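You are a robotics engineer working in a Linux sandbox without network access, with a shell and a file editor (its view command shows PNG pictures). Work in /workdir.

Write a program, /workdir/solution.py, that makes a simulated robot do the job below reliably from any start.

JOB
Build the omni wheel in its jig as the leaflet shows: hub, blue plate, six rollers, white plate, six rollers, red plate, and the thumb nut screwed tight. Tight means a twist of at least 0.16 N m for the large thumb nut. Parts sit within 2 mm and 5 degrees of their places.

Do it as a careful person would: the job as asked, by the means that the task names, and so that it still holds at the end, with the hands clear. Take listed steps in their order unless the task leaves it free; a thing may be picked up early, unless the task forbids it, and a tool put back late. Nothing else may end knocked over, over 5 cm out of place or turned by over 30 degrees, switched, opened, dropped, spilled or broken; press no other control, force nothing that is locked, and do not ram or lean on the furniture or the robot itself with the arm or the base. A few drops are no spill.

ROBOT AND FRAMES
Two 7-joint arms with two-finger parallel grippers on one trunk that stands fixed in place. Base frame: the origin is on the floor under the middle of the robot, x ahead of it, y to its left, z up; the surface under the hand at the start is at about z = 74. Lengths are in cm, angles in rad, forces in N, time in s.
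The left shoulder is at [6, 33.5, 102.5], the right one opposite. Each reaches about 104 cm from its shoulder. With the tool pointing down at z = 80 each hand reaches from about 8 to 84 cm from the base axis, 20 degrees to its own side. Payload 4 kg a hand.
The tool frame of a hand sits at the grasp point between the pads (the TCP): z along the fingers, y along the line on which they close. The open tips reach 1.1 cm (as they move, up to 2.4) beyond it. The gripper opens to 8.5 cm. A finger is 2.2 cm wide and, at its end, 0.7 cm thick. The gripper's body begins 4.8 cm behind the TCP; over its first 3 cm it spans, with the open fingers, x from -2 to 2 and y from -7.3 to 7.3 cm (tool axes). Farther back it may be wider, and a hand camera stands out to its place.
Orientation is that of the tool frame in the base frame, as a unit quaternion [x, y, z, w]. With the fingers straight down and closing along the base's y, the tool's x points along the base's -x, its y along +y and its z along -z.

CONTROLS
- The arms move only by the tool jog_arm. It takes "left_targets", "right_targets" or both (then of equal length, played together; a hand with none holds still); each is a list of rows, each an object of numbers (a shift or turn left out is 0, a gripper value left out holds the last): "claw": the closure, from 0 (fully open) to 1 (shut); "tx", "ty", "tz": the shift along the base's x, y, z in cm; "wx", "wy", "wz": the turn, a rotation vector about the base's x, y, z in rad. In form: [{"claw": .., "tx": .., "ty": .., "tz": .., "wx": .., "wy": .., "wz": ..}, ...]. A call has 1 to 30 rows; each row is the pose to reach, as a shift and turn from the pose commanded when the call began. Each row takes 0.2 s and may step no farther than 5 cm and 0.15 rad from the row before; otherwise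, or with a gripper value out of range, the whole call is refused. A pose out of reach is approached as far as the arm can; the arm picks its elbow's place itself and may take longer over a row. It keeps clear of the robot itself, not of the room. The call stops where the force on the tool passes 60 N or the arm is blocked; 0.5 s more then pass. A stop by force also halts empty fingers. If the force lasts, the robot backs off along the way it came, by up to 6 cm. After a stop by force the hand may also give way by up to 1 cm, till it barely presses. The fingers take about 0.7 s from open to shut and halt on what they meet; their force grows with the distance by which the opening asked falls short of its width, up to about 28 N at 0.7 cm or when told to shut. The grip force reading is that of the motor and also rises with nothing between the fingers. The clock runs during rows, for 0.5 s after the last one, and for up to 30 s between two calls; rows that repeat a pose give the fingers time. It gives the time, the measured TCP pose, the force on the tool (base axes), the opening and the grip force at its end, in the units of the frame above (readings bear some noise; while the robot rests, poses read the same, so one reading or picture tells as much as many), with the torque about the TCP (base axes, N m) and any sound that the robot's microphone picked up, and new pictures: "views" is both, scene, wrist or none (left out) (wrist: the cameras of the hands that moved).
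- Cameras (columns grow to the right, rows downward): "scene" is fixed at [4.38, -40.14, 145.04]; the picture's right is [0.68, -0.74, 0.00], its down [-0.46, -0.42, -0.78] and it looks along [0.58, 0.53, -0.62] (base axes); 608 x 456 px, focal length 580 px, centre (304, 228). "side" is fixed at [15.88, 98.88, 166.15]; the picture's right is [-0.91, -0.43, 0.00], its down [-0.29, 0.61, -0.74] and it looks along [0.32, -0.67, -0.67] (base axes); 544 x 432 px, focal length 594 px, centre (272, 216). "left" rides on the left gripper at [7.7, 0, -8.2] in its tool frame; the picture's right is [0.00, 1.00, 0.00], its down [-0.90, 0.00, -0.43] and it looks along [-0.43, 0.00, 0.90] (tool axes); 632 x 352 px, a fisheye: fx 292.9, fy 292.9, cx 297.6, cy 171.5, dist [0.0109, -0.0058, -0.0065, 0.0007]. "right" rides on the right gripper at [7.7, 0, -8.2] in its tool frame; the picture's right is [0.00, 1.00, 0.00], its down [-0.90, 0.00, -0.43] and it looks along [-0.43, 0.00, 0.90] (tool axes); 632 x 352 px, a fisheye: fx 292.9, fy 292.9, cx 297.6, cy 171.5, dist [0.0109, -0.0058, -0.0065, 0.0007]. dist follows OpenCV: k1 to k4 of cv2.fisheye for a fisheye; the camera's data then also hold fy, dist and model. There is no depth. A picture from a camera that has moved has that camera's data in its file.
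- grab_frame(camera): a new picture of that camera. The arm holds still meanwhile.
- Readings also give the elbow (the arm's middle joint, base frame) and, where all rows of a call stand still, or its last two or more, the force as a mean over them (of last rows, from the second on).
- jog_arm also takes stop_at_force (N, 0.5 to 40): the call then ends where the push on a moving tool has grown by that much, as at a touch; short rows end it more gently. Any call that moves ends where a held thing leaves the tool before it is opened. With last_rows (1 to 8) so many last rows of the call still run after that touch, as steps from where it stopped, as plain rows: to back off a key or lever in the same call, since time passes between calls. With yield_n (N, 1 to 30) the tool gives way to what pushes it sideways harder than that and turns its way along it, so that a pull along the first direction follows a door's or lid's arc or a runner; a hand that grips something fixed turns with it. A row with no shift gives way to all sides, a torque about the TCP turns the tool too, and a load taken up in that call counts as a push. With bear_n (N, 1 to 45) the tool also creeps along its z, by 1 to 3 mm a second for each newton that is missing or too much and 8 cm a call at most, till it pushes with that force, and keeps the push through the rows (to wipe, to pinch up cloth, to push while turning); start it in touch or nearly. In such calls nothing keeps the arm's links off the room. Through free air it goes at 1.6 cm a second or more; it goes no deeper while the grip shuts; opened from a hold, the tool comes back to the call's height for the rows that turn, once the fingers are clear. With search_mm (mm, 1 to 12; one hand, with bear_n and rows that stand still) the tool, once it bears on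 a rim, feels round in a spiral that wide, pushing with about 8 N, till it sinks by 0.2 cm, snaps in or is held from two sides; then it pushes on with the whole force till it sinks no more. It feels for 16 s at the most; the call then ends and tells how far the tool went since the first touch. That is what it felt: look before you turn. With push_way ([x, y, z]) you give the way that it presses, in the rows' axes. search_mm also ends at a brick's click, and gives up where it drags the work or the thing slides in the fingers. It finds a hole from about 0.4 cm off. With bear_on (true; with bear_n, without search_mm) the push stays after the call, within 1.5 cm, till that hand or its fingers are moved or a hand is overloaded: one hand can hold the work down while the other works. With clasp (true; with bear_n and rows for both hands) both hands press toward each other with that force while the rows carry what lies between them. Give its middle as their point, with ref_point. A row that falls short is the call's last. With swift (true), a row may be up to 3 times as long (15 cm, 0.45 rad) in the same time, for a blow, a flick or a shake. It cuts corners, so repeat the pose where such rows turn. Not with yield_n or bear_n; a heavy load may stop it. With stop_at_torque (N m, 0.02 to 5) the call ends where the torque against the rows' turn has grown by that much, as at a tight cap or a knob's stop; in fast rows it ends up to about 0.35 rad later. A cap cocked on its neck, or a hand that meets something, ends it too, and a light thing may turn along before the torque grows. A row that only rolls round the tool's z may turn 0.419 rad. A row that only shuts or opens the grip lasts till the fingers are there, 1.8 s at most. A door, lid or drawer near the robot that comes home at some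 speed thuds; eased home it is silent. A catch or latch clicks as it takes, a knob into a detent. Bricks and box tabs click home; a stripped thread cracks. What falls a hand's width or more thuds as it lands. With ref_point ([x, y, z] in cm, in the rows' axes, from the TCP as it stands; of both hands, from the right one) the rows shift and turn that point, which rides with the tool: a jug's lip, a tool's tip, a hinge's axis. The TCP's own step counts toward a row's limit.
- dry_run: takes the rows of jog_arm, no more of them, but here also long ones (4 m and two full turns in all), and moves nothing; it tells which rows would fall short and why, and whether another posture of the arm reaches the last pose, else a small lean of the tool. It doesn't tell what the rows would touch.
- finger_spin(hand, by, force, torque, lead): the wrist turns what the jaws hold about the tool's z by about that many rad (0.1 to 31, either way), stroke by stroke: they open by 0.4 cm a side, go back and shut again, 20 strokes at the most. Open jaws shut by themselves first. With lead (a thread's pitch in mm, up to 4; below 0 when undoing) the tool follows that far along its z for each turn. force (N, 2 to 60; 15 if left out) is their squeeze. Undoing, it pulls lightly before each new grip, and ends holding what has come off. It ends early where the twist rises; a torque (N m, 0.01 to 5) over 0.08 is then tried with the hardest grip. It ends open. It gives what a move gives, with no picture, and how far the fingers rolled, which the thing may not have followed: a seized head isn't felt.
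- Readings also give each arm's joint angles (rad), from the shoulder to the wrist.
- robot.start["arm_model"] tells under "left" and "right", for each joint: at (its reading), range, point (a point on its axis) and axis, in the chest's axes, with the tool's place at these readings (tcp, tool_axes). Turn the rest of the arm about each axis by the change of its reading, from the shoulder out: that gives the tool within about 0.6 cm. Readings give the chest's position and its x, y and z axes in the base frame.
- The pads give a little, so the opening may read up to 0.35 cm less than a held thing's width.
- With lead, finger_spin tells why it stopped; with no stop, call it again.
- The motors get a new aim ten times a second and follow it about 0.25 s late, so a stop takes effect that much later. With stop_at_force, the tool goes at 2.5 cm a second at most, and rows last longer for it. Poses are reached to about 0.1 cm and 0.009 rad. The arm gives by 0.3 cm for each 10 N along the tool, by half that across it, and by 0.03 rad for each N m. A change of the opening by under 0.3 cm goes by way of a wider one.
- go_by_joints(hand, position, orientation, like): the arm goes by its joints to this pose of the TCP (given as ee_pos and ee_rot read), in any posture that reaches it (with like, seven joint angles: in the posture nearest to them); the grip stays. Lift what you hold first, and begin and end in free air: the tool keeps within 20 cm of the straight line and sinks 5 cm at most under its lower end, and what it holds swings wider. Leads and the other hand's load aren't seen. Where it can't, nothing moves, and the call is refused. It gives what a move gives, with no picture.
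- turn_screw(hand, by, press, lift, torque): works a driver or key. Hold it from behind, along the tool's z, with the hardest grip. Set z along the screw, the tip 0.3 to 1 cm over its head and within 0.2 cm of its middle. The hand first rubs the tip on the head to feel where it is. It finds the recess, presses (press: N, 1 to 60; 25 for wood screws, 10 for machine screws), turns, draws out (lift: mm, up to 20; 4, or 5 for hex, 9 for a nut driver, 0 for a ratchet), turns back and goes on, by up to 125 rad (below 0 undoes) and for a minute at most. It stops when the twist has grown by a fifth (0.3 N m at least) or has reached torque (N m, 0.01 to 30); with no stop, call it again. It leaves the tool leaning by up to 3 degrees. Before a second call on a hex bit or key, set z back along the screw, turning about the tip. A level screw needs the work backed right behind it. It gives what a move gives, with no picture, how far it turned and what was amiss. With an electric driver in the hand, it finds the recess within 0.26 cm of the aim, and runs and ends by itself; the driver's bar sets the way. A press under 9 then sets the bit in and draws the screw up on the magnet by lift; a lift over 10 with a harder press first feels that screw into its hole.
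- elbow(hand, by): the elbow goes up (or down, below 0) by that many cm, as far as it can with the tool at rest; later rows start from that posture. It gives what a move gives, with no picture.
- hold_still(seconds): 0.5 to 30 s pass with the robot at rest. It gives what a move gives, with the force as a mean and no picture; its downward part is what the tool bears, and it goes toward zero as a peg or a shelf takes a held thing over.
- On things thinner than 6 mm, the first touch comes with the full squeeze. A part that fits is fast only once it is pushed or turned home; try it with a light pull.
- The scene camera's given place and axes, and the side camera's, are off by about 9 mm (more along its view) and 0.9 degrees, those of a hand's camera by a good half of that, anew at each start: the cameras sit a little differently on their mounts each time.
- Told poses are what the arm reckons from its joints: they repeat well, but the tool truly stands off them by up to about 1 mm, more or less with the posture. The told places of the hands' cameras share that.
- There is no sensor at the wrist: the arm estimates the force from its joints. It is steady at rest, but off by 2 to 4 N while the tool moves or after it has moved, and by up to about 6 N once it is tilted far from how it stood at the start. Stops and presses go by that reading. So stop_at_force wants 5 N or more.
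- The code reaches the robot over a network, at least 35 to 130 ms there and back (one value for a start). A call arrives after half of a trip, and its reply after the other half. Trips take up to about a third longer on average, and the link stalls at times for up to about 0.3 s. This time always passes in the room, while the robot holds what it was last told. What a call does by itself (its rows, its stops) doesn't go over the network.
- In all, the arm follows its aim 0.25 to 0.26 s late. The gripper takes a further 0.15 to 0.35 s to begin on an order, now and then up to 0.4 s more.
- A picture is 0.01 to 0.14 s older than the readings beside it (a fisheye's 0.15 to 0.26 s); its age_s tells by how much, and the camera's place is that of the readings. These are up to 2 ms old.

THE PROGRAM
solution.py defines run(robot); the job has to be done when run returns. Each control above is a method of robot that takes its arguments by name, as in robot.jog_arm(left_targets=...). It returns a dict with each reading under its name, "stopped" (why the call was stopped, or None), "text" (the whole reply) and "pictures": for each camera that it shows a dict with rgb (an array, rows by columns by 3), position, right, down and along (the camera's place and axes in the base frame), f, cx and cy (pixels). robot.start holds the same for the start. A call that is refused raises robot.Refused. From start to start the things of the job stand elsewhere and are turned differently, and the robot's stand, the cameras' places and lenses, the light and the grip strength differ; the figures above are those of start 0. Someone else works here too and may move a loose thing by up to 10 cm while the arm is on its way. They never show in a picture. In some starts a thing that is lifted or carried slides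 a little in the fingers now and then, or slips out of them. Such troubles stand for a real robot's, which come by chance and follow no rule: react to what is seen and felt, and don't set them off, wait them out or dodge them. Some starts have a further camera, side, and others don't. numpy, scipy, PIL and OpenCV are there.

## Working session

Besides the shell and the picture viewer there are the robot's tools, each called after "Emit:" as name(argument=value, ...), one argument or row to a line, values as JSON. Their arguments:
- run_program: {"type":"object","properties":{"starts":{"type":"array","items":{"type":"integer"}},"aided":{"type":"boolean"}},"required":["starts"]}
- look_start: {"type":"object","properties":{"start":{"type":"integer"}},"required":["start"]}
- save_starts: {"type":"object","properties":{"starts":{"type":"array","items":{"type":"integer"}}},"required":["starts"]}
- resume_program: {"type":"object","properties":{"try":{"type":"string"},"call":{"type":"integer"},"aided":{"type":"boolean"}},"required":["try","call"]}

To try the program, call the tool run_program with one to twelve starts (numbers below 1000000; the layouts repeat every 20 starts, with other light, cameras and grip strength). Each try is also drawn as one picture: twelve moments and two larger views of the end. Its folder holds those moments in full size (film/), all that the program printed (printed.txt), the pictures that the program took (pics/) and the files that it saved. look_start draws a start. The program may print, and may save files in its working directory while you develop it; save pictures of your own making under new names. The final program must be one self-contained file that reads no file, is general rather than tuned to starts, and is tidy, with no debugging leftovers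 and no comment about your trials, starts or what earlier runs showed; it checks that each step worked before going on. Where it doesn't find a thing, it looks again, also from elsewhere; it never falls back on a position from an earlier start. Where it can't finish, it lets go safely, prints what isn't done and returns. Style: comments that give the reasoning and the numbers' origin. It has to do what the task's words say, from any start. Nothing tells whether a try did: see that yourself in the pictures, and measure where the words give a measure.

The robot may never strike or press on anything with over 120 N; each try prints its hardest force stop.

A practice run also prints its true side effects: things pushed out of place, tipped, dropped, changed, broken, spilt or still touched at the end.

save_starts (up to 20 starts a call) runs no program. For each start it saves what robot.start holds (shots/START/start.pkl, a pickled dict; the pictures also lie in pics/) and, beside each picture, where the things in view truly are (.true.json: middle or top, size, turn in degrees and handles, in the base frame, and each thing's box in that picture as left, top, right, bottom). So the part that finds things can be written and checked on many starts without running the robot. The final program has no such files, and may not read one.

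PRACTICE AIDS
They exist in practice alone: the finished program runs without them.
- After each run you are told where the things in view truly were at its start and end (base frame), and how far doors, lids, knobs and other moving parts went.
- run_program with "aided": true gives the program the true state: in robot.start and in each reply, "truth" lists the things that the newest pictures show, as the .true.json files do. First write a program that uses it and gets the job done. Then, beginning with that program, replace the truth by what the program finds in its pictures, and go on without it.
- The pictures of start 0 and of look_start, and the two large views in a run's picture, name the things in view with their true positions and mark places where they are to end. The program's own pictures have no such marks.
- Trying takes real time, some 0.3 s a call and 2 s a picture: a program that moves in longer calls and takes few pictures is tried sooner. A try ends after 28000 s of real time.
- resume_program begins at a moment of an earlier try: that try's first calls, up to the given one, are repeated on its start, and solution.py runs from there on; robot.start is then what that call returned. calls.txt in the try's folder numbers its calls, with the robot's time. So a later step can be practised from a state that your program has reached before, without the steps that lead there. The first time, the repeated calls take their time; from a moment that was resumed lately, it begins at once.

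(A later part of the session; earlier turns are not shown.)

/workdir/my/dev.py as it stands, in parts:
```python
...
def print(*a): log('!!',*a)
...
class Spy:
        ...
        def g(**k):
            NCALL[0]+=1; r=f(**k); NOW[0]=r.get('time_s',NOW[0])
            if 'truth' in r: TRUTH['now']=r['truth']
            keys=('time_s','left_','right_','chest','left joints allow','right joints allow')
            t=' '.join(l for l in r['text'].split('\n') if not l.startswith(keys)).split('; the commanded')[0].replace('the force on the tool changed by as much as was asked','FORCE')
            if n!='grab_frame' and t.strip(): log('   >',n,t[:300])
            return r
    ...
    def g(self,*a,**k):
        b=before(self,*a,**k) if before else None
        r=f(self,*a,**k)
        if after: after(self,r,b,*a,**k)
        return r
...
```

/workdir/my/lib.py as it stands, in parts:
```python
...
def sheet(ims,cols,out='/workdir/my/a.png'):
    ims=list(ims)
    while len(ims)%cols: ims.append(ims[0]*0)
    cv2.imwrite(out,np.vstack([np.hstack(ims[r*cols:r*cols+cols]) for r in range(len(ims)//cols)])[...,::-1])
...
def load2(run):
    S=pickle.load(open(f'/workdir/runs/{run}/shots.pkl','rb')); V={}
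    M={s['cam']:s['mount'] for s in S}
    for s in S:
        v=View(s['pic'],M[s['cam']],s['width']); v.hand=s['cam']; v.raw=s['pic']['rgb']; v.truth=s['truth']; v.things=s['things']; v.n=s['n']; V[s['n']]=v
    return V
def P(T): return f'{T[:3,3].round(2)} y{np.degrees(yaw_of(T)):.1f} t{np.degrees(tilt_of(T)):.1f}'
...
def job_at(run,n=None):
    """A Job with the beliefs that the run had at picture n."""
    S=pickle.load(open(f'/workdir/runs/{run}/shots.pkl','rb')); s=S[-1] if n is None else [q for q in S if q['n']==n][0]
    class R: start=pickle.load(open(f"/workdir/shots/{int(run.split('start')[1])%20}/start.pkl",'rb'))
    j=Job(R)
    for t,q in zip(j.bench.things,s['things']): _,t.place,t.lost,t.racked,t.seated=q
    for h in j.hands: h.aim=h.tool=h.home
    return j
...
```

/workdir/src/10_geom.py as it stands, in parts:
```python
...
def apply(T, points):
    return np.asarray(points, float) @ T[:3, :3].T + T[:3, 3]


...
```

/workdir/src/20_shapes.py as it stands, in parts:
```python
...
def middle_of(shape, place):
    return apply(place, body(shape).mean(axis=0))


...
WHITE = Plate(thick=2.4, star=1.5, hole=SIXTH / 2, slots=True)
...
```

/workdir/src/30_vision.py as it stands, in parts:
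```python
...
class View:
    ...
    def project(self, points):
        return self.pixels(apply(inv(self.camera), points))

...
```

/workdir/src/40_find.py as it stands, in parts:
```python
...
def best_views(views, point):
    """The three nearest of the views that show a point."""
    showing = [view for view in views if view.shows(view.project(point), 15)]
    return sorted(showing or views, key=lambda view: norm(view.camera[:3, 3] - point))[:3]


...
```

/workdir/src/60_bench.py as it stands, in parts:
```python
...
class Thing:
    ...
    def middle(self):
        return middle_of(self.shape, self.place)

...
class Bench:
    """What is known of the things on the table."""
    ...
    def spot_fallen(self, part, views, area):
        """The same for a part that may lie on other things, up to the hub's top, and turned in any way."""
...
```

View /workdir/my/a.png

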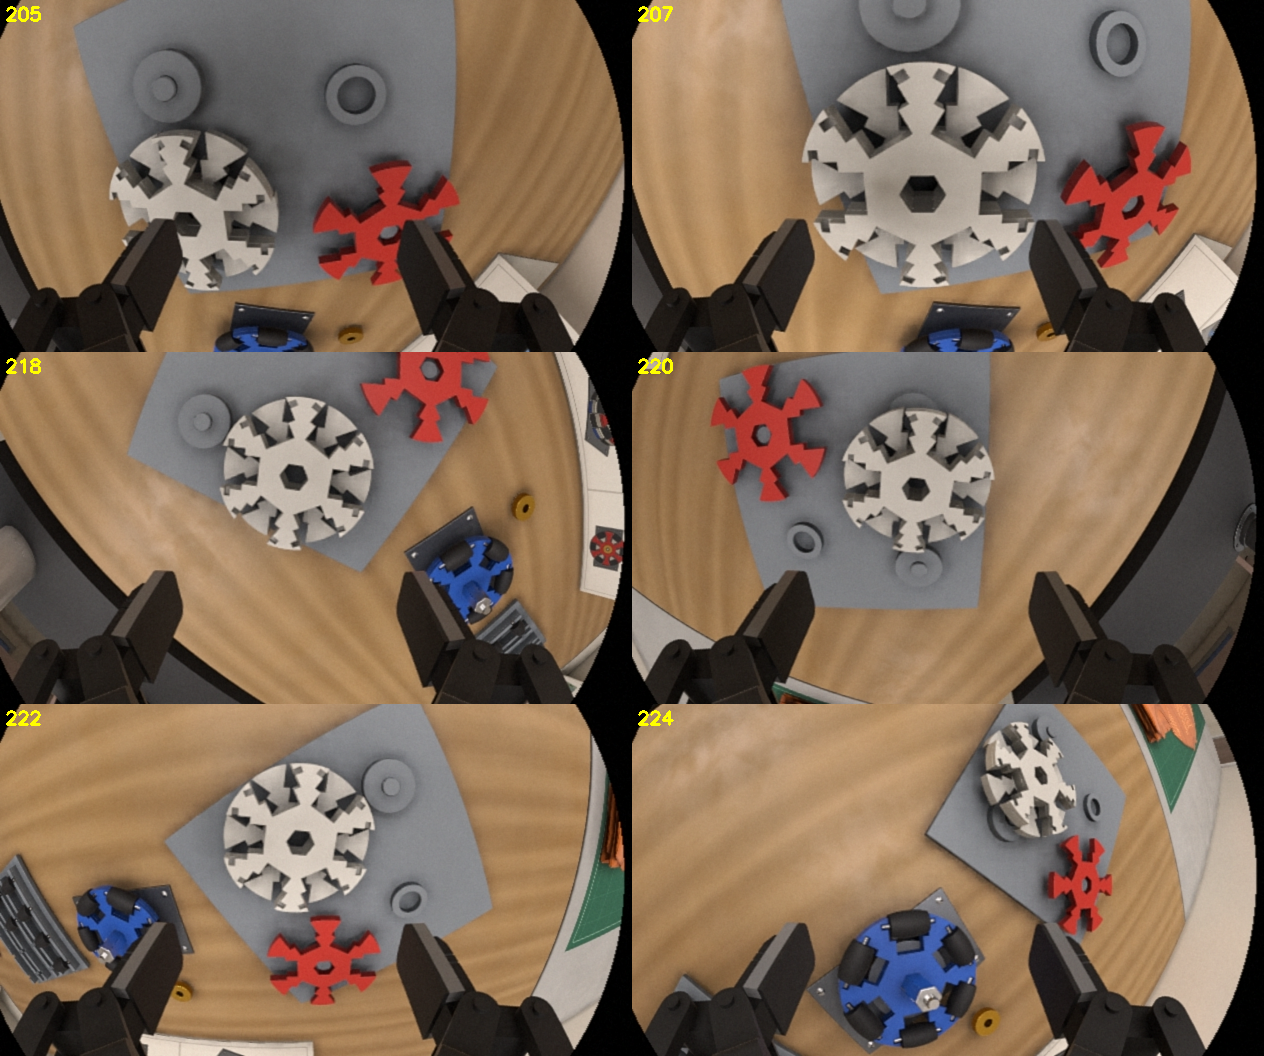

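```bash
cd /workdir; cat src/30_vision.py src/40_find.py
```

```text
# --------------------------------------------------------------- pictures

# The hand camera's told pose in the tool's frame.
TOLD_MOUNT = pose((7.68, 0, -8.24), (0, 0, np.pi / 2)) @ roll(-0.4446)
# Edges are sorted by their direction into this many classes.
SLANTS = 12


def sample(image, pixels, how=cv2.INTER_LINEAR):
    pixels = pixels.astype(np.float32)
    return cv2.remap(image, pixels[..., 0], pixels[..., 1], how, borderMode=cv2.BORDER_REPLICATE)


class View:
    """A picture of a hand's camera, with the tool's pose at that moment."""

    def __init__(self, picture, mount, width):
        told = pose(picture["position"])
        axes = np.array([picture["right"], picture["down"], picture["along"]]).T
        told[:3, :3] = Rotation.from_matrix(axes).as_matrix()
        self.tool = told @ inv(TOLD_MOUNT)
        self.mount = mount
        self.fingers = Fingers(width)
        self.rgb = cv2.GaussianBlur(np.asarray(picture["rgb"], np.float32), (0, 0), 0.6)
        self.focal, self.dist = picture["f"], picture["dist"]
        # The told centre counts from the picture's corner, OpenCV from a pixel's middle.
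        self.centre = np.array([picture["cx"], picture["cy"]]) - 0.5

    @property
    def camera(self):
        return self.tool @ self.mount

    @cached_property
    def finger_mask(self):
        points = np.mgrid[-2:2.1:0.25, -9:9:0.25, -9:3:0.25].reshape(3, -1).T
        pixels = self.pixels(apply(inv(self.mount), points[self.fingers.holds(points, 0.1)]))
        mask = np.zeros(self.rgb.shape[:2], np.uint8)
        mask[tuple(pixels[self.shows(pixels, 0)].astype(int).T[::-1])] = 255
        return cv2.dilate(mask, np.ones((13, 13)))

    @cached_property
    def edge_distances(self):
        """For each of some slants, how far each pixel is from an edge that runs so."""
        dx, dy = (cv2.Sobel(self.rgb, -1, *order) for order in ((1, 0), (0, 1)))
        # A Sobel response of 45 is a slope of 6 levels a pixel, twice what the grain makes.
        edges = cv2.Canny(dx.astype(np.int16), dy.astype(np.int16), 25, 45, L2gradient=True) > self.finger_mask
        slant = np.arctan2(-2 * np.sum(dx * dy, axis=2), np.sum(dy * dy - dx * dx, axis=2)) / 2
        return np.array([cv2.distanceTransform(np.uint8(~(edges & (abs(wrap(slant - a, np.pi)) < 0.3))), cv2.DIST_L2, 3)
                         for a in np.arange(SLANTS) * np.pi / SLANTS])

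    def pixels(self, points):
        """Fisheye projection of points given in the camera's frame."""
        r = np.hypot(points[..., 0], points[..., 1]) + 1e-9
        angle = np.arctan2(r, points[..., 2])
        bent = angle * np.polyval([*self.dist[::-1], 1], np.minimum(angle, 1.3) ** 2)
        return self.focal * points[..., :2] * (bent / r)[..., None] + self.centre

    def project(self, points):
        return self.pixels(apply(inv(self.camera), points))

    def shows(self, pixels, border=4):
        """Are the pixels in the picture and in the lens's circle of 1.08 rad?"""
        rows, columns = self.rgb.shape[:2]
        return (between(pixels[..., 0], 0, columns - 1, -border) & between(pixels[..., 1], 0, rows - 1, -border)
                & (norm(pixels - self.centre, axis=-1) < 1.08 * self.focal - border))

    def find_edges(self, edges, reach):
        """For model edges (camera frame), the strongest near step of colour
        across each: whether there is one, its pixel and the edge's normal."""
        pixels = self.pixels(edges[:, :3])
        along = unit(self.pixels(edges[:, :3] + 0.01 * edges[:, 3:]) - pixels)
        normal = np.c_[along[:, 1], -along[:, 0]]
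        offsets = np.arange(-reach - 1, reach + 1.01, 0.5)
        scan = pixels[:, None] + offsets[:, None] * normal[:, None]
        before, middle, after = (sample(self.rgb, scan + k * along[:, None], cv2.INTER_CUBIC) for k in (-1, 0, 1))
        profile = (before + middle + after) / 3
        step = norm(profile[:, 2:] - profile[:, :-2], axis=2)
        askew = norm(after - before, axis=2)[:, 2:-2] / 2
        low, peak, high = step[:, :-2], step[:, 1:-1], step[:, 2:]
        # The grain makes steps of up to 3 levels; an edge over 30 degrees askew is another one.
        strength = np.where((peak > low) & (peak >= high) & (peak > 3.5) & (askew < 0.6 * peak), peak, 0)
        best = np.argmax(strength * np.exp(-0.5 * (offsets[2:-2] / reach) ** 2), axis=1)
        at = np.arange(len(best)), best
        # The top of a parabola through three samples places the edge between them.
        curvature = np.minimum(low[at] - 2 * peak[at] + high[at], -1e-6)
        offset = offsets[2:-2][best] + 0.25 * (low[at] - high[at]) / curvature
        return strength[at] > 0, pixels + offset[:, None] * normal, normal


def hidden(points, eye, shape, margin):
    """Which points does the shape hide from the eye? All in the shape's frame. A margin
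    below zero is for the shape's own points, next to which the sight is probed finely."""
    sight = unit(eye - points)
    nearest = -np.sum(points * sight, axis=1)
    close = norm(points + np.maximum(nearest, 0)[:, None] * sight, axis=1) < shape.size
    result = np.zeros(len(points), bool)
    if margin < 0:
        steps = np.r_[0.08:2:0.12, 2:9:0.3][None]
    else:
        steps = np.maximum(nearest[close, None] + np.arange(-shape.size, shape.size, 0.3), 0.25)
    result[close] = shape.holds(points[close, None] + steps[..., None] * sight[close, None], margin).any(axis=1)
    return result


class Sighting:
    """One shape in one view. where(x) is its pose in the camera's frame for the
    unknowns x of a fit; others are (shape, pose in the room) that may hide it."""

    def __init__(self, view, shape, where, others=()):
        self.view, self.shape, self.where = view, shape, where
        self.others = [] if shape is view.fingers else [(view.fingers, view.tool), *others]

    def choose_edges(self, x):
        T = self.where(x)
        eye = inv(T)[:3, 3]
        edges = self.shape.edges(eye)
        edges = edges[self.view.shows(self.view.pixels(apply(T, edges[:, :3])))]
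        if self.others:
            edges = edges[~hidden(edges[:, :3], eye, self.shape, -0.03)]
        self.in_view = len(edges)
        for shape, place in self.others:
            to_other = inv(place) @ self.view.camera
            edges = edges[~hidden(apply(to_other @ T, edges[:, :3]), to_other[:3, 3], shape, 0.08)]
        self.edges = edges

    def match(self, x, reach):
        self.points, self.pixels, self.normals = np.zeros((0, 3)), np.zeros((0, 2)), np.zeros((0, 2))
        if len(self.edges):
            found, pixels, normals = self.view.find_edges(moved(self.where(x), self.edges), reach)
            self.points, self.pixels, self.normals = self.edges[found, :3], pixels[found], normals[found]

    def misfit(self, x):
        return np.sum((self.view.pixels(apply(self.where(x), self.points)) - self.pixels) * self.normals, axis=1)


def fit(sightings, spread, reaches):
    """Find the unknowns, expected within spread of zero, that lay the model edges
    on those of the pictures. The search narrows through reaches (px). Also gives
    the share of edge samples that are met within 0.8 px."""
    spread = np.asarray(spread, float)
    x = np.zeros(len(spread))

    def misfit(x):
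        return np.concatenate([s.misfit(x) for s in sightings])

    for round_, reach in enumerate(reaches):
        for s in sightings:
            if round_ in (0, len(reaches) - 2):
                s.choose_edges(x)
            s.match(x, reach)
        now = misfit(x)
        slopes = np.array([(misfit(x + 1e-4 * e) - now) / 1e-4 for e in np.eye(len(x))]).T
        change = 0 * x
        for _ in range(4):
            # Cauchy weights; an edge is good to about 0.7 px, as neighbours err alike.
            weight = 2 / (1 + ((now + slopes @ change) / (reach / 3)) ** 2)
            change = -np.linalg.solve(slopes.T * weight @ slopes + np.diag(spread ** -2),
                                      slopes.T @ (weight * now) + x / spread ** 2)
        x = x + change
    # A few samples of a thing that is mostly hidden prove nothing.
    due = sum(max(len(s.edges), 0.4 * s.in_view) for s in sightings)
    return x, np.sum(abs(misfit(x)) < 0.8) / max(20, due)


def calibrate(views):
    """The camera's true pose on the tool, from the fingers at several openings."""
    lights = [np.log(np.clip(cv2.GaussianBlur(view.rgb.max(axis=2), (0, 0), 1.5), 30, 120)) for view in views]
    results = []
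    # Try shifts of up to three times the stated error, which is largest along the view.
    for depth in np.arange(-2.4, 2.41, 0.3):
        shifts = np.mgrid[-1.6:1.61:0.1, -1.6:1.61:0.1, 0:1].reshape(3, -1).T + (0, 0, depth)
        contrast = 0
        for view, light in zip(views, lights):
            for grow in (0.15, -0.15):
                points = apply(inv(TOLD_MOUNT), view.fingers.silhouette(grow)[::2, :3])
                contrast += np.sign(grow) * sample(light, view.pixels(points - shifts[:, None])).mean(axis=1)
        rough = TOLD_MOUNT @ pose(shifts[np.argmax(contrast)])
        sightings = [Sighting(view, view.fingers, lambda x: inv(rough @ pose(x[:3], x[3:]))) for view in views]
        x, share = fit(sightings, [0.5] * 3 + [0.006] * 3, (5, 4, 3, 2, 1.5, 1.5))
        results.append((rough @ pose(x[:3], x[3:]), share))
    return max(results, key=itemgetter(1))


# ---------------------------------------------------------- finding things

# Expected errors of a guess along and about a thing's own axes. 0.004 rad is
# what the calibration leaves of the camera's turn.
STANDING = (0.5, 0.5, 0.1, 0.004, 0.004, 0.2)
LOOSE = (0.5, 0.5, 0.6, 0.08, 0.08, 0.2)
# How far from the model's edges those of the picture are sought, round by round, in px.
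WIDE, NARROW = (8, 6, 4, 3, 2, 1.5), (4, 3, 2, 1.5)


def best_views(views, point):
    """The three nearest of the views that show a point."""
    showing = [view for view in views if view.shows(view.project(point), 15)]
    return sorted(showing or views, key=lambda view: norm(view.camera[:3, 3] - point))[:3]


def locate(shape, guess, views, spread, others, reaches):
    """Refine a pose by the edges in some views; gives it and the share of edges met."""
    def sighting(k, view):
        to_camera = inv(view.camera) @ guess
        slack = slice(3 * k + 3, 3 * k + 6)
        return Sighting(view, shape, lambda x: to_camera @ pose(x[:3] + (x[slack] if k else 0), x[3:6]), others)

    # Told poses disagree by about half a millimetre, so later views may shift against the first.
    x, share = fit([sighting(k, view) for k, view in enumerate(views)],
                   [*spread] + [0.05] * 3 * (len(views) - 1), reaches)
    return guess @ pose(x[:3], x[3:6]), share


def ramp(values, low, high):
    return np.clip((values - low) / (high - low), 0, 1)


def excess(rgb, more, less):
    """How far one colour channel exceeds another, as a share of the channels' sum. Wood
    has 0.05 to 0.12 more red than green, and up to 0.13 more green than blue."""
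    return (rgb[..., more] - rgb[..., less]) / (rgb.sum(axis=-1) + 20)


def blueness(rgb):
    return ramp(excess(rgb, 2, 0), 0.12, 0.22)


def redness(rgb):
    return ramp(excess(rgb, 0, 1), 0.2, 0.3)


def greyness(rgb):
    return ramp(excess(rgb, 2, 0), -0.16, -0.04)


def brassiness(rgb):
    """Brass is poorer in blue than wood; where it mirrors the lamp, it glares in a pale yellow."""
    yellow = ramp(excess(rgb, 1, 2) + 0.13 * (rgb[..., 1] > 240), 0.13, 0.23)
    return yellow * between(excess(rgb, 0, 1), 0, 0.18, 0.04)


def steeliness(rgb):
    return ramp(np.ptp(rgb, axis=-1) / (rgb.sum(axis=-1) + 20), 0.16, 0.1) * ramp(rgb.max(axis=-1), 50, 80)


def blackness(rgb):
    return ramp(np.ptp(rgb, axis=-1), 35, 20) * ramp(rgb.max(axis=-1), 120, 90)


def paleness(rgb):
    """Paper, steel and the white plate are far richer in blue than wood and grey plastic."""
    return np.log(np.clip(rgb[..., 2], 60, 230))


def darkness(rgb):
    return -np.log(np.clip(rgb.max(axis=-1), 50, 130))


class Pattern:
    """How a resting thing looks from above: level outlines, run anticlockwise,
    with more of some colour at gap inside them than outside. rests are the
    poses that look like this, spread is how well a match tells them."""

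    def __init__(self, rests, colour, outlines, gap, period, spread):
        self.rests, self.colour, self.spread = rests, colour, spread
        edges = np.vstack(outlines)
        out = gap * np.cross(edges[:, 3:], UP)
        self.probes = np.vstack([edges[:, :3] - out, edges[:, :3] + out])
        self.weights = np.repeat([1, -1], len(edges)) / len(edges)
        # From one yaw to the next the farthest probe moves by one gap.
        self.yaws = np.arange(0, period, gap / norm(edges[:, :2], axis=1).max()) if period else [0.0]


def flat_pattern(z, colour, edges, gap, period, spread=STANDING):
    rest = rise(TABLE + z)
    return [Pattern([rest], colour, [moved(rest, edges)], gap, period, spread)]


PATTERNS = {
    JIG: flat_pattern(JIG.BASE, greyness, rectangle(JIG.LONG, JIG.WIDE, 0), 0.6, np.pi),
    TRAY: flat_pattern(TRAY.THICK, greyness, rectangle(TRAY.LONG, TRAY.WIDE, 0), 0.8, np.pi),
    # The rack is square; only its rails tell which way it is turned.
    RACK: [Pattern([level(0, 0, TABLE + RACK.HIGH, yaw) for yaw in (0, np.pi / 2)], greyness,
                   [rectangle(RACK.HALF, RACK.HALF, TABLE + RACK.HIGH + RACK.FLOOR)], 0.6, np.pi / 2, STANDING)],
    LEAFLET: flat_pattern(0, paleness, outline([(4, 21), (0, 21), (0, -21), (4, -21)], 0, 0.5), 1.0, 2 * np.pi),
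    # The tray's stands hold the plates 2 cm over the table.
    BLUE: flat_pattern(2 + BLUE.thick, blueness, RED.top, 0.3, SIXTH, LOOSE),
    WHITE: flat_pattern(2 + WHITE.thick, paleness, RED.top, 0.3, SIXTH, LOOSE),
    RED: flat_pattern(2 + RED.thick, redness, RED.top, 0.3, SIXTH, LOOSE),
    # The nut lies flat or leans on an edge. Upside down is tried first, since that adds only the collar's edge.
    NUT: [Pattern([rise(TABLE + 0.7) @ pitch(np.pi), rise(TABLE + 2)]
                  + [level(0, 0, TABLE + 1.6, k * SIXTH) @ pitch(0.6) @ rise(0.4) for k in range(6)],
                  brassiness, [arc(NUT.RIM, TABLE + 1.6, 36), arc(NUT.BORE, TABLE + 1.6, 8) * BACKWARD],
                  0.4, 0, (0.5, 0.5, 0.6, 0.15, 0.15, 0.001))],
    # The hub stands or lies.
    HUB: [Pattern([level(0, 0, TABLE + 0.2, k * SIXTH / 3) for k in range(3)], paleness,
                  [arc(HUB.FLANGE, TABLE + 1.6, 36), arc(HUB.FLAT, TABLE + 5.8, 18)],
                  0.4, 0, (0.5, 0.5, 0.4, 0.02, 0.02, 0.3)),
          Pattern([spin(end) @ level(-2.8, 0, TABLE + 2.2) @ pitch(HUB.LYING) @ spin(turn)
                   for end in (0, np.pi) for turn in (0, SIXTH / 2)], paleness,
                  [rectangle(2.8, HUB.FLAT, TABLE + 2, 0.3)], 0.5, np.pi, (0.5, 0.5, 0.5, 0.15, 0.08, 0.3))],
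    ROLLER: flat_pattern(1.6, darkness, rectangle(ROLLER.HALF, 1.0, 0, 0.3), 0.45, np.pi,
                         (0.5, 0.5, 0.8, 0.001, 0.1, 0.3)),
}
CELL = 0.2   # of a map of the table; the survey's pictures have 1 to 2 mm a pixel


def mosaic(views, colour, xs, ys, z):
    """A map of a colour at one height; each spot is taken mainly from the nearest view."""
    grid = np.stack(np.meshgrid(xs, ys, [z], indexing="ij"), axis=-1)[:, :, 0]
    total, weights = 0, 1e-12
    for view in views:
        pixels = view.project(grid)
        seen = view.shows(pixels) & (sample(view.finger_mask, pixels) == 0)
        weight = seen * (30 / norm(grid - view.camera[:3, 3], axis=-1)) ** 10
        total, weights = total + weight * sample(colour(view.rgb), pixels), weights + weight
    return (total / weights).astype(np.float32), (weights > 1e-9).astype(np.float32)


def scan(pattern, views, area, lift=0.0):
    """The level poses in an area (x from, x to, y from, y to) that match a pattern, the best first."""
    half = int(norm(pattern.probes[:, :2], axis=1).max() / CELL) + 2
    xs, ys = (np.arange(low - half * CELL, high + half * CELL, CELL) for low, high in (area[:2], area[2:]))
    layers = []
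    for z in np.unique(pattern.probes[:, 2]):
        plan, seen = mosaic(views, pattern.colour, xs, ys, z + lift)
        # Unseen spots get the colour of their surroundings, so that they make no edges.
        around = cv2.blur(plan * seen, (41, 41)) + 1e-4 * plan.sum() / (seen.sum() + 1)
        layers.append((z, np.where(seen > 0, plan, around / (cv2.blur(seen, (41, 41)) + 1e-4))))
    best, best_yaw = np.full((len(xs), len(ys)), -np.inf, np.float32), np.zeros((len(xs), len(ys)))
    for yaw in pattern.yaws:
        cells = np.round(apply(spin(yaw), pattern.probes)[:, :2] / CELL).astype(int) + half
        score = 0
        for z, plan in layers:
            kernel, here = np.zeros((2 * half + 1,) * 2, np.float32), pattern.probes[:, 2] == z
            np.add.at(kernel, tuple(cells[here].T), pattern.weights[here])
            score = score + cv2.filter2D(plan, -1, kernel)
        score = cv2.GaussianBlur(score, (0, 0), 1.0)
        best_yaw[score > best] = yaw
        best = np.maximum(best, score)
    # The wood's grain scores under 0.06.
    peaks = np.argwhere(((best == cv2.dilate(best, np.ones((11, 11)))) & (best > 0.06))[half:-half, half:-half]) + half
    peaks = sorted(map(tuple, peaks), key=lambda cell: -best[cell])
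    return [(best[i, j], level(xs[i], ys[j], lift, best_yaw[i, j])) for i, j in peaks]


@cache
def aspects(shape):
    """Directions all round a part, and 48 of the edge samples that show from each."""
    directions, samples = unit(np.random.default_rng(0).normal(size=(300, 3))), []
    for eye in 25 * directions:
        edges = shape.edges(eye)
        edges = edges[~hidden(edges[:, :3], eye, shape, -0.03)]
        samples.append(edges[np.linspace(0, len(edges) - 1, 48).astype(int)])
    return directions, np.array(samples)


def likeness(shape, poses, view, blur):
    """For many poses at once, how near the shape's edges lie to like edges of a view; blur is in px."""
    poses = inv(view.camera) @ poses
    to_camera, places = poses[:, :3, :3].transpose(0, 2, 1), poses[:, None, :3, 3]
    directions, samples = aspects(shape)
    edges = samples[np.argmin(np.sum(to_camera * places, axis=2) @ directions.T, axis=1)]
    pixels, ahead = (view.pixels((edges[..., :3] + k * edges[..., 3:]) @ to_camera + places) for k in (0, 0.01))
    slants = np.round(heading((ahead - pixels).T).T / np.pi * SLANTS).astype(int) % SLANTS
    shown = view.shows(pixels)
    columns, rows = np.moveaxis(np.round(pixels).astype(int), -1, 0) * shown
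    return np.mean(shown * np.exp(-view.edge_distances[slants, rows, columns] / blur), axis=1)


def slides(shape, hold, view):
    """The likeliest of the poses to which a held part can slide and turn without leaving the pads."""
    changes = lattice(np.arange(-2, 2.1, 0.2), np.arange(-1, 3.5, 0.2), np.arange(-1, 1.05, 0.1))
    poses = view.tool @ np.array([pitch(turn) @ level(x, 0, z) for x, z, turn in changes]) @ hold
    return poses[np.argsort(-likeness(shape, poses, view, 3))[:16]]


def tumble(shape, guess, views, taken):
    """Poses near a guess, turned in any way, that suit the views' edges, the best first.
    The best of many random poses climb by ever smaller random steps. They are kept out
    of other things, which taken(points) tells."""
    chance = np.random.default_rng(0)
    middle, inner = body(shape).mean(axis=0), body(shape)[:30]
    steps = np.arange(-shape.size - 2, shape.size + 2, 0.3)
    corner = apply(guess, middle) + steps[0]
    solid = taken(apply(guess, middle) + lattice(steps, steps, steps)).reshape([len(steps)] * 3)

    def scores(poses, blur):
        points = inner @ poses[:, :3, :3].transpose(0, 2, 1) + poses[:, None, :3, 3]
        x, y, z = np.clip(np.round((points - corner) / 0.3), 0, len(steps) - 1).astype(int).T
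        return np.mean([likeness(shape, poses, view, blur) for view in views], axis=0) - solid[y, x, z].mean(axis=0)

    def shaken(poses, count, turn, shift):
        change = np.tile(np.eye(4), (len(poses) * count, 1, 1))
        change[:, :3, :3] = Rotation.from_rotvec(chance.normal(0, turn, (len(change), 3))).as_matrix()
        change[:, :3, 3] = chance.normal(middle, shift, (len(change), 3))
        change[::count] = pose(middle)
        return np.repeat(poses, count, axis=0) @ change @ pose(-middle)

    # A plate is too flat to come to rest steeply.
    poses = shaken([guess], 12000, 0.17 if isinstance(shape, Plate) else 2, 1.0)
    best = np.argsort(-scores(poses, 4))[:80]
    for size in np.geomspace(0.35, 0.03, 18):
        poses = shaken(poses[best], 12, size / norm(inner - middle, axis=1).mean(), size)
        score = scores(poses, 1 + 8 * size)
        best = np.argmax(score.reshape(-1, 12), axis=1) + np.arange(0, len(score), 12)
    return poses[best[np.argsort(-score[best])]]
```

```bash
cd /workdir; cat src/10_geom.py src/20_shapes.py
```

```text
# ------------------------------------------------------------------ poses

UP = np.array([0.0, 0.0, 1.0])
SIXTH = np.pi / 3


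def pose(place=(0, 0, 0), turn=(0, 0, 0)):
    """A 4 x 4 pose from a place and a rotation vector."""
    T = np.eye(4)
    T[:3, :3] = cv2.Rodrigues(np.array(turn, float))[0]
    T[:3, 3] = place
    return T


def level(x, y, z, yaw=0.0):
    return pose((x, y, z), (0, 0, yaw))


def spin(yaw):
    return level(0, 0, 0, yaw)


def pitch(angle):
    return pose(turn=(0, angle, 0))


def roll(angle):
    return pose(turn=(angle, 0, 0))


def rise(z):
    return level(0, 0, z)


def apply(T, points):
    return np.asarray(points, float) @ T[:3, :3].T + T[:3, 3]


def heading(vector):
    return np.arctan2(vector[1], vector[0])


def yaw_of(T):
    return heading(T[:3, 0])


def tilt_of(T):
    return np.arccos(np.clip(T[2, 2], -1, 1))


def levelled(T):
    return level(*T[:3, 3], yaw_of(T))


def turn_of(T):
    return Rotation.from_matrix(T[:3, :3]).as_rotvec()


def wrap(angle, period=2 * np.pi):
    return (angle + period / 2) % period - period / 2


def unit(v):
    return v / (norm(v, axis=-1, keepdims=True) + 1e-12)


def apart(A, B):
    """Distance of two poses in the table's plane."""
    return norm(A[:2, 3] - B[:2, 3])


def swing(a, b):
    """The shortest turn that takes direction a into b, as a rotation vector."""
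    axis = np.cross(a, b)
    return unit(axis) * np.arctan2(norm(axis), np.dot(a, b))


# ----------------------------------------------------------------- shapes
# A shape gives its edges as seen from an eye (rows of point and tangent), tells
# which points P lie within a margin of it, and has the size of a ball around it.
# The dimensions come from calibrated close-up pictures of the things.

BACKWARD = (1, 1, 1, -1, -1, -1)


def line(a, b, count, trim=0.12):
    """Samples along an edge, short of its corners, where the blur bends it."""
    a, b = np.array(a, float), np.array(b, float)
    along = unit(b - a)
    points = np.linspace(a + trim * along, b - trim * along, count)
    return np.c_[points, np.tile(along, (count, 1))]


def arc(radius, z, count, first=0.0, span=2 * np.pi):
    a = first + span * (np.arange(count) + 0.5) / count
    return np.c_[radius * np.cos(a), radius * np.sin(a), 0 * a + z, -np.sin(a), np.cos(a), 0 * a]


def moved(T, edges):
    return np.c_[apply(T, edges[:, :3]), edges[:, 3:] @ T[:3, :3].T]


def sixfold(edges, first=0.0):
    return np.vstack([moved(spin(first + k * SIXTH), edges) for k in range(6)])


def outline(corners, z, spacing):
    return np.vstack([line((*a, z), (*b, z), max(2, int(norm(np.subtract(a, b)) / spacing)))
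                      for a, b in zip(corners, corners[1:])])


def rectangle(a, b, z, spacing=0.5):
    return outline([(a, -b), (a, b), (-a, b), (-a, -b), (a, -b)], z, spacing)


def hexagon(flat, z, first=0.0):
    side = flat * np.tan(SIXTH / 2)
    return sixfold(line((flat, -side, z), (flat, side, z), 6), first)


def faces_eye(edges, eye):
    """For a level outline run anticlockwise: does the wall under it face the eye?"""
    return np.sum((eye - edges[:, :3]) * np.cross(edges[:, 3:], UP), axis=1) > 0


def near_side(edges, eye):
    return edges[faces_eye(edges, eye)]


def far_side(edges, eye):
    return edges[~faces_eye(edges, eye)]


def crisp(edges, eye, depth):
    """Leave out edges whose wall shows as a sliver of 0.4 to 4 px (at 293 px to
    the radian): its upper and lower edge blur into one that lies between them."""
    sight = eye - edges[:, :3]
    across = unit(np.cross(sight, edges[:, 3:]))
    wall = 293 * depth * abs(across[:, 2]) / norm(sight, axis=1)
    return edges[~faces_eye(edges, eye) | (wall < 0.4) | (wall > 4)]


def sector(P, first=0.0):
    """Coordinates of points along and across the nearest of six directions."""
    a = wrap(np.arctan2(P[..., 1], P[..., 0]) - first, SIXTH)
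    r = np.hypot(P[..., 0], P[..., 1])
    return r * np.cos(a), r * abs(np.sin(a))


def between(values, low, high, margin):
    return (values > low - margin) & (values < high + margin)


def in_disc(P, radius, low, high, margin):
    return (np.hypot(P[..., 0], P[..., 1]) < radius + margin) & between(P[..., 2], low, high, margin)


def in_box(P, a, b, low, high, margin):
    return (abs(P[..., 0]) < a + margin) & (abs(P[..., 1]) < b + margin) & between(P[..., 2], low, high, margin)


def lattice(xs, ys, zs):
    return np.stack(np.meshgrid(xs, ys, zs), axis=-1).reshape(-1, 3)


@cache
def body(shape):
    """Points strewn evenly throughout a shape."""
    points = np.random.default_rng(0).uniform(-shape.size, shape.size, (100000, 3))
    return points[shape.holds(points, 0.05)][:400]


def middle_of(shape, place):
    return apply(place, body(shape).mean(axis=0))


def lowest(shape, place):
    return apply(place, body(shape))[:, 2].min()


class Fingers:
    """Both fingers at one opening, in the tool's frame."""
    HALF, THICK, LONG = 1.096, 0.66, 3.75
    size = 12.0

    def __init__(self, width):
        self.face = width / 2 + 0.012
        self.tip = self.reach(width)

    @staticmethod
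    def reach(width):
        """How far the tips stand beyond the TCP: they swing on links of 5.715 cm."""
        return 2.38 - 5.715 + np.sqrt(5.715 ** 2 - (width / 2 - 0.572) ** 2)

    def silhouette(self, grow=0.0):
        """The part of the pads' outline that stands dark against the room."""
        x, z, edges = self.HALF + grow, self.tip + grow, []
        for y in (self.face, -self.face):
            out = np.sign(y)
            edges += [line((-x, y, z), (x, y, z), 8, 0.4),
                      line((-x, y, z), (-x, y, z - self.LONG), 14, 0.5),
                      line((x - 0.073, y, z - 0.229), (x - 0.073, y + out * self.THICK, z - 0.229), 5)]
        return np.vstack(edges)

    def edges(self, eye):
        x, z, edges = self.HALF, self.tip, [self.silhouette()]
        for side in (1, -1):
            inner, outer = side * (self.face + 0.146), side * (self.face + self.THICK)
            edges += [line((x, y, z), (x, y, z - self.LONG), 14, 0.4) for y in (inner, outer)]
            edges.append(line((x, inner, z - self.LONG), (x, outer, z - self.LONG), 4))
        return np.vstack(edges)

    def holds(self, P, margin):
        x, out, back = abs(P[..., 0]), abs(P[..., 1]) - self.face, self.tip - P[..., 2]
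        pad = (x < self.HALF + margin) & between(out, 0, self.THICK, margin) & between(back, 0.2, self.LONG, margin)
        rib = (x < 0.8 + margin) & between(out, 0.5, 1.5, margin) & between(back, 0.7, 5, margin)
        links = (x < 2 + margin) & between(out, 0.1, 4, margin) & between(back, 4.2, 11, margin)
        return pad | rib | links

    def envelope(self):
        """Points on what may bump: pads, ribs, links, palm, camera, the box opposite it, wrist."""
        sides = np.array([[1], [-1]])
        return np.vstack([
            lattice((-self.HALF, 0, self.HALF), sides * (self.face + np.array([0, self.THICK])),
                    self.tip - np.array([0, 0.7, 1.5, 2.5, 3.7])),
            lattice((-0.7, 0.7), sides * (self.face + 1.4), self.tip - np.array([2.5, 4])),
            lattice((-1.5, 1.5), sides * (self.face + np.array([1, 3])), self.tip - np.array([5.2, 7])),
            lattice((-2, 0, 2), (-3, -1, 1, 3), -4.8),
            lattice((6.5, 8.4, 10.3), (-2, 0, 2), (-7.7, -10, -12)),
            lattice((-3.5, -6), (-2, 0, 2), (-8, -12)),
            lattice(8.5, (-4.5, 0, 4.5), (-14, -17)),
            *(arc(4.5, z, 8)[:, :3] for z in (-9, -14, -20, -26, -32))])


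class Plate:
    """A plate: the origin is the middle of its top, x points at a roller's pocket.

    Each pocket narrows inward to a notch for a finger. hole is the angle from a
    pocket to a flat of the hexagonal hole. The white plate has a second star
    under the first, turned by half a pocket."""
    RIM, NOTCH, NOTCH_HALF, STEP, POCKET_HALF, HOLE = 6.05, 2.755, 1.15, 3.975, 1.68, 0.965
    AXLE, SLOT_HALF, SLOT_END = 5.16, 0.24, 2.28
    size = 7.0

    def __init__(self, thick, star, hole, slots):
        self.thick, self.star, self.hole = thick, star, hole
        w, inner, outer = self.POCKET_HALF, self.AXLE - self.SLOT_HALF, self.AXLE + self.SLOT_HALF
        side = [(self.NOTCH, self.NOTCH_HALF), (self.STEP, self.NOTCH_HALF), (self.STEP, w)]
        if slots:
            side += [(inner, w), (inner, self.SLOT_END), (outer, self.SLOT_END), (outer, w)]
        else:
            side.append((np.sqrt(self.RIM ** 2 - w ** 2), w))
        pocket = outline([(x, -y) for x, y in side[::-1]] + side, 0, 0.22)
        gap = np.arcsin(w / self.RIM) + 0.03
        self.top = np.vstack([sixfold(np.vstack([pocket, arc(self.RIM, 0, 10, gap, SIXTH - 2 * gap)])),
                              hexagon(self.HOLE, 0, hole) * BACKWARD])

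    def edges(self, eye):
        return crisp(self.top, eye, 0.9)

    def holds(self, P, margin):
        along, across = sector(P, np.where(P[..., 2] < -self.star, SIXTH / 2, 0) if self.star < self.thick else 0)
        cut = (((along > self.NOTCH + margin) & (across < self.NOTCH_HALF - margin))
               | ((along > self.STEP + margin) & (across < self.POCKET_HALF - margin))
               | (sector(P, self.hole)[0] < self.HOLE - margin))
        return in_disc(P, self.RIM, -self.thick, 0, margin) & ~cut


class Hub:
    """The hub: the origin is the middle of its foot, x is normal to a flat."""
    FLAT, FLANGE, STUB, SEAT, SHOULDER, STUD, TOP = 0.91, 1.8, 1.0, 1.4, 5.6, 0.45, 6.4
    LYING = np.radians(100)   # its tilt when it rests on flange and shoulder
    size = 7.0

    def edges(self, eye):
        corner = (self.FLAT, self.FLAT * np.tan(SIXTH / 2))
        edges = [arc(self.FLANGE, self.SEAT, 56), hexagon(self.FLAT, self.SHOULDER), arc(self.STUD, self.TOP, 14),
                 sixfold(line((*corner, self.SEAT), (*corner, self.SHOULDER), 12, 0.25))]
        if unit(eye)[2] < 0.7:
            edges += [arc(self.FLANGE, self.STUB, 40), hexagon(self.FLAT, 0),
                      sixfold(line((*corner, 0), (*corner, self.STUB), 3))]
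        return np.vstack(edges)

    def holds(self, P, margin):
        shaft = (sector(P)[0] < self.FLAT + margin) & between(P[..., 2], 0, self.SHOULDER, margin)
        flange = in_disc(P, self.FLANGE, self.STUB, self.SEAT, margin)
        return shaft | flange | in_disc(P, self.STUD, 0, self.TOP, margin)


class Nut:
    """The thumb nut, a knurled disc on a collar: the origin is the middle of its top."""
    RIM, BORE, DISC, COLLAR, HIGH = 1.565, 0.5, 0.9, 0.9, 1.3
    size = 2.5

    def edges(self, eye):
        if eye[2] < -self.DISC:
            return np.vstack([arc(self.RIM, -self.DISC, 48), arc(self.COLLAR, -self.HIGH, 28),
                              arc(self.BORE, -self.HIGH, 20), near_side(arc(self.RIM, 0, 32), eye)])
        return np.vstack([arc(self.RIM, 0, 48), arc(self.BORE, 0, 20), near_side(arc(self.RIM, -self.DISC, 32), eye)])

    def holds(self, P, margin):
        return in_disc(P, self.RIM, -self.DISC, 0, margin) | in_disc(P, self.COLLAR, -self.HIGH, 0, margin)


class Roller:
    """A roller, a barrel on a pin: the origin is its middle, x its axis."""
    BELLY, END, HALF, PIN, PIN_END = 1.085, 0.865, 1.61, 0.2, 2.2
    size = 2.6

    def radius(self, x):
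        return self.BELLY - (self.BELLY - self.END) * (x / self.HALF) ** 2

    @staticmethod
    def contour(x, r, slope, eye):
        """Where the lines of sight graze a body turned about x."""
        graze = (r + slope * (eye[0] - x)) / np.hypot(eye[1], eye[2])
        edges = []
        for side in (1, -1):
            a = np.arctan2(eye[2], eye[1]) + side * np.arccos(np.clip(graze, -1, 1))
            along = unit(np.c_[0 * x + 1, slope * np.cos(a), slope * np.sin(a)])
            edges.append(np.c_[x, r * np.cos(a), r * np.sin(a), along])
        return edges

    def edges(self, eye):
        x = np.linspace(-1, 1, 14) * (self.HALF - 0.12)
        edges = self.contour(x, self.radius(x), -2 * (self.BELLY - self.END) * x / self.HALF ** 2, eye)
        for end in (1, -1):
            rim = arc(self.END, end * self.HALF, 28)[:, [2, 0, 1, 5, 3, 4]]
            # Of an end's rim only the half against the background has contrast.
            toward = unit(rim[:, 1:3]) @ unit(eye[1:])
            edges.append(rim[toward < -0.2] if end * eye[0] > self.HALF else rim[toward > 0.3])
        return np.vstack(edges)

    def holds(self, P, margin):
        x, r = abs(P[..., 0]), np.hypot(P[..., 1], P[..., 2])
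        return (((x < self.HALF + margin) & (r < self.radius(x) + margin))
                | ((x < self.PIN_END + margin) & (r < self.PIN + margin)))


class Jig:
    """The jig: the origin is the floor of its socket, level with the base plate's
    top; x runs along the plate and is normal to a flat of the socket."""
    LONG, WIDE, BASE, BOSS, HIGH, RECESS, SOCKET = 7.5, 4.5, 0.4, 3.59, 1.4, 1.97, 0.965
    size = 9.0

    def edges(self, eye):
        return np.vstack([crisp(rectangle(self.LONG, self.WIDE, 0, 0.4), eye, self.BASE),
                          near_side(arc(self.BOSS, self.HIGH, 60), eye),
                          far_side(arc(self.RECESS, self.HIGH, 40), eye), hexagon(self.SOCKET, Hub.STUB)])

    def holds(self, P, margin):
        hollow = in_disc(P, self.RECESS, Hub.STUB, 9, -margin) | (sector(P)[0] < self.SOCKET - margin)
        return (in_box(P, self.LONG, self.WIDE, -self.BASE, 0, margin)
                | (in_disc(P, self.BOSS, 0, self.HIGH, margin) & ~hollow))


class Tray:
    """The board under the plates: the origin is the middle of its top."""
    LONG, WIDE, THICK = 12.95, 12.45, 1.0
    size = 19.0

    def edges(self, eye):
        return rectangle(self.LONG, self.WIDE, 0)

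    def holds(self, P, margin):
        return in_box(P, self.LONG, self.WIDE, -self.THICK, 0, margin)


class Rack:
    """The rollers' rack: the origin is amid the rollers, x runs along their axes."""
    HALF, HIGH, FLOOR, RAIL_TOP, RAIL_END, RAIL = 9.5, 2.25, -1.35, 0.2, 8.5, (1.7, 2.4)
    ROWS, PITCH = (-6.0, 0.0, 6.0), 4.6
    size = 14.0

    def __init__(self):
        self.slots = [level(x, k * self.PITCH, 0) for x in self.ROWS for k in (-1.5, -0.5, 0.5, 1.5)]
        inner, outer = self.RAIL
        rail = np.vstack([line((outer, -2, self.RAIL_TOP), (outer, 2, self.RAIL_TOP), 6),
                          line((inner, 2, self.RAIL_TOP), (inner, -2, self.RAIL_TOP), 6)])
        self.rails = np.vstack([moved(level(x, k * self.PITCH, 0, turn), rail)
                                for x in self.ROWS for k in (-1, 0, 1) for turn in (0, np.pi)])

    def edges(self, eye):
        return np.vstack([crisp(rectangle(self.HALF, self.HALF, self.FLOOR), eye, 0.9), crisp(self.rails, eye, 1.5)])

    def holds(self, P, margin):
        rail = between(abs(wrap(P[..., 0], self.ROWS[2])), *self.RAIL, margin)
        return (in_box(P, self.HALF, self.HALF, -self.HIGH, self.FLOOR, margin)
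                | (rail & in_box(P, self.HALF - 1, self.RAIL_END, self.FLOOR, self.RAIL_TOP, margin)))


class Leaflet:
    """The leaflet and its prop: the origin is the middle of its foot, x points behind it."""
    HALF, HIGH, DEEP, SLOPE = 21.0, 26.0, 19.0, np.tan(np.radians(30))
    size = 38.0

    def edges(self, eye):
        return np.vstack([line((0, self.HALF, 0), (0, -self.HALF, 0), 60)]
                         + [line((0, y, 0), (12 * self.SLOPE, y, 12), 20) for y in (self.HALF, -self.HALF)])

    def holds(self, P, margin):
        front = P[..., 2] * self.SLOPE
        return between(P[..., 0], front, self.DEEP, margin) & in_box(P, self.DEEP, self.HALF, 0, self.HIGH, margin)


HUB, NUT, ROLLER, JIG, TRAY, RACK, LEAFLET = Hub(), Nut(), Roller(), Jig(), Tray(), Rack(), Leaflet()
BLUE = Plate(thick=1.0, star=1.0, hole=0.0, slots=True)
WHITE = Plate(thick=2.4, star=1.5, hole=SIXTH / 2, slots=True)
RED = Plate(thick=0.9, star=0.9, hole=SIXTH / 2, slots=False)
```

```bash
cd /workdir/my; cat > d90.py <<'E'
from lib import *
import sys
run='014_start90'; V=load2(run); j=job_at(run,222); b=j.bench; w=b.plates[1]
w.missed_at=[w.middle]
views=[V[n] for n in (218,220,222)]
_m=Bench.match
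def match(s,t,vs,g,sp):
    r=_m(s,t,vs,g,sp); print([v.n for v in best_views(vs,middle_of(t.shape,g[0]))],P(g[0]),'->',P(r[0]),round(float(r[1]),2)); return r
Bench.match=match
T,sh=b.spot_fallen(w,views,w.middle[[0,0,1,1]]+(-16,16,-16,16))
ims=[]
for v in views:
    im=np.array(v.raw,np.uint8).copy()
    for u in v.project(apply(T,WHITE.top[:,:3])): cv2.circle(im,tuple(np.round(u).astype(int)),1,(0,255,0),-1)
    ims.append(im)
sheet(ims,2)
E
python d90.py
```

```text
[220, 222, 218] [45.33 16.26 78.26] y-44.8 t8.0 -> [46.08 16.52 78.12] y-44.4 t7.1 0.74
[218, 220, 222] [46.19 16.38 76.4 ] y45.5 t0.0 -> [46.09 16.57 78.13] y75.2 t7.1 0.74
[218, 220, 222] [46.19 16.58 80.4 ] y8.5 t0.0 -> [46.09 16.57 78.13] y15.4 t7.1 0.74
[220, 218, 222] [48.19 13.58 78.4 ] y2.8 t0.0 -> [46.08 16.52 78.12] y15.4 t7.1 0.74
[218, 222] [52.79  0.98 80.4 ] y5.7 t0.0 -> [53.43 -0.72 80.77] y22.3 t11.5 0.33
[222, 218] [50.59  1.18 82.4 ] y36.9 t0.0 -> [54.22 -4.68 77.12] y29.7 t0.5 0.76
[218, 222, 220] [46.19 20.18 76.4 ] y31.3 t0.0 -> [46.09 16.57 78.13] y15.4 t7.1 0.74
[220, 222, 218] [44.19 13.38 78.4 ] y0.0 t0.0 -> [46.08 16.52 78.12] y15.4 t7.1 0.74
[218, 220, 222] [49.59 16.98 78.4 ] y2.8 t0.0 -> [46.09 16.57 78.13] y15.4 t7.1 0.74
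[218, 222] [56.39  0.98 80.4 ] y45.5 t0.0 -> [56.41  0.66 82.03] y36.6 t39.2 0.33
[222, 218] [49.19  0.18 80.4 ] y14.2 t0.0 -> [53.56 -3.54 78.25] y31.6 t3.3 0.43
[218, 222, 220] [46.19 19.98 78.4 ] y31.3 t0.0 -> [46.09 16.57 78.13] y15.4 t7.1 0.74
[222, 220, 218] [42.39 16.38 78.4 ] y0.0 t0.0 -> [46.04 16.5  78.13] y15.4 t7.1 0.75
[218, 222] [56.59  3.18 82.4 ] y36.9 t0.0 -> [59.24  3.21 82.82] y57.5 t40.5 0.37
[218, 222] [52.99  2.18 82.4 ] y19.9 t0.0 -> [53.04  1.68 82.87] y17.7 t16.7 0.31
[218, 220, 222] [49.39 18.18 76.4 ] y31.3 t0.0 -> [46.09 16.57 78.13] y15.4 t7.1 0.74
[220, 218, 222] [48.39 13.58 80.4 ] y8.5 t0.0 -> [46.08 16.52 78.12] y15.4 t7.1 0.74
[220, 218, 222] [49.19 14.58 76.4 ] y28.4 t0.0 -> [46.08 16.52 78.12] y15.4 t7.1 0.74
[220, 222, 218] [44.39 13.38 76.4 ] y2.8 t0.0 -> [46.08 16.52 78.12] y15.4 t7.1 0.74
[222, 218] [48.19  2.18 82.4 ] y11.4 t0.0 -> [50.32 -1.09 84.11] y13.6 t40.5 0.46
[222, 218, 220] [43.99 19.38 76.4 ] y2.8 t0.0 -> [46.04 16.5  78.13] y15.4 t7.1 0.74
[222, 218, 220] [43.79 19.38 78.4 ] y2.8 t0.0 -> [46.04 16.5  78.13] y15.4 t7.1 0.74
[218, 222] [54.79  3.58 76.4 ] y28.4 t0.0 -> [54.74  2.47 77.95] y37.6 t28.9 0.26
[222, 220, 218] [41.79 15.78 76.4 ] y14.2 t0.0 -> [46.04 16.5  78.13] y15.4 t7.1 0.74
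[218, 222] [53.19  4.58 82.4 ] y42.6 t0.0 -> [53.84  0.22 82.86] y42.6 t41.4 0.32
[222, 220, 218] [42.19 15.78 80.4 ] y8.5 t0.0 -> [46.04 16.5  78.13] y15.4 t7.1 0.75
[218, 222] [51.19  1.58 76.4 ] y22.7 t0.0 -> [53.91  0.16 81.53] y11.4 t20.9 0.26
[218, 222] [60.39  1.38 82.4 ] y28.4 t0.0 -> [67.66  0.26 80.76] y42.9 t32.7 0.6
[222, 218] [43.59  0.58 82.4 ] y28.4 t0.0 -> [46.37 -2.74 85.64] y3.6 t33.3 0.89
```

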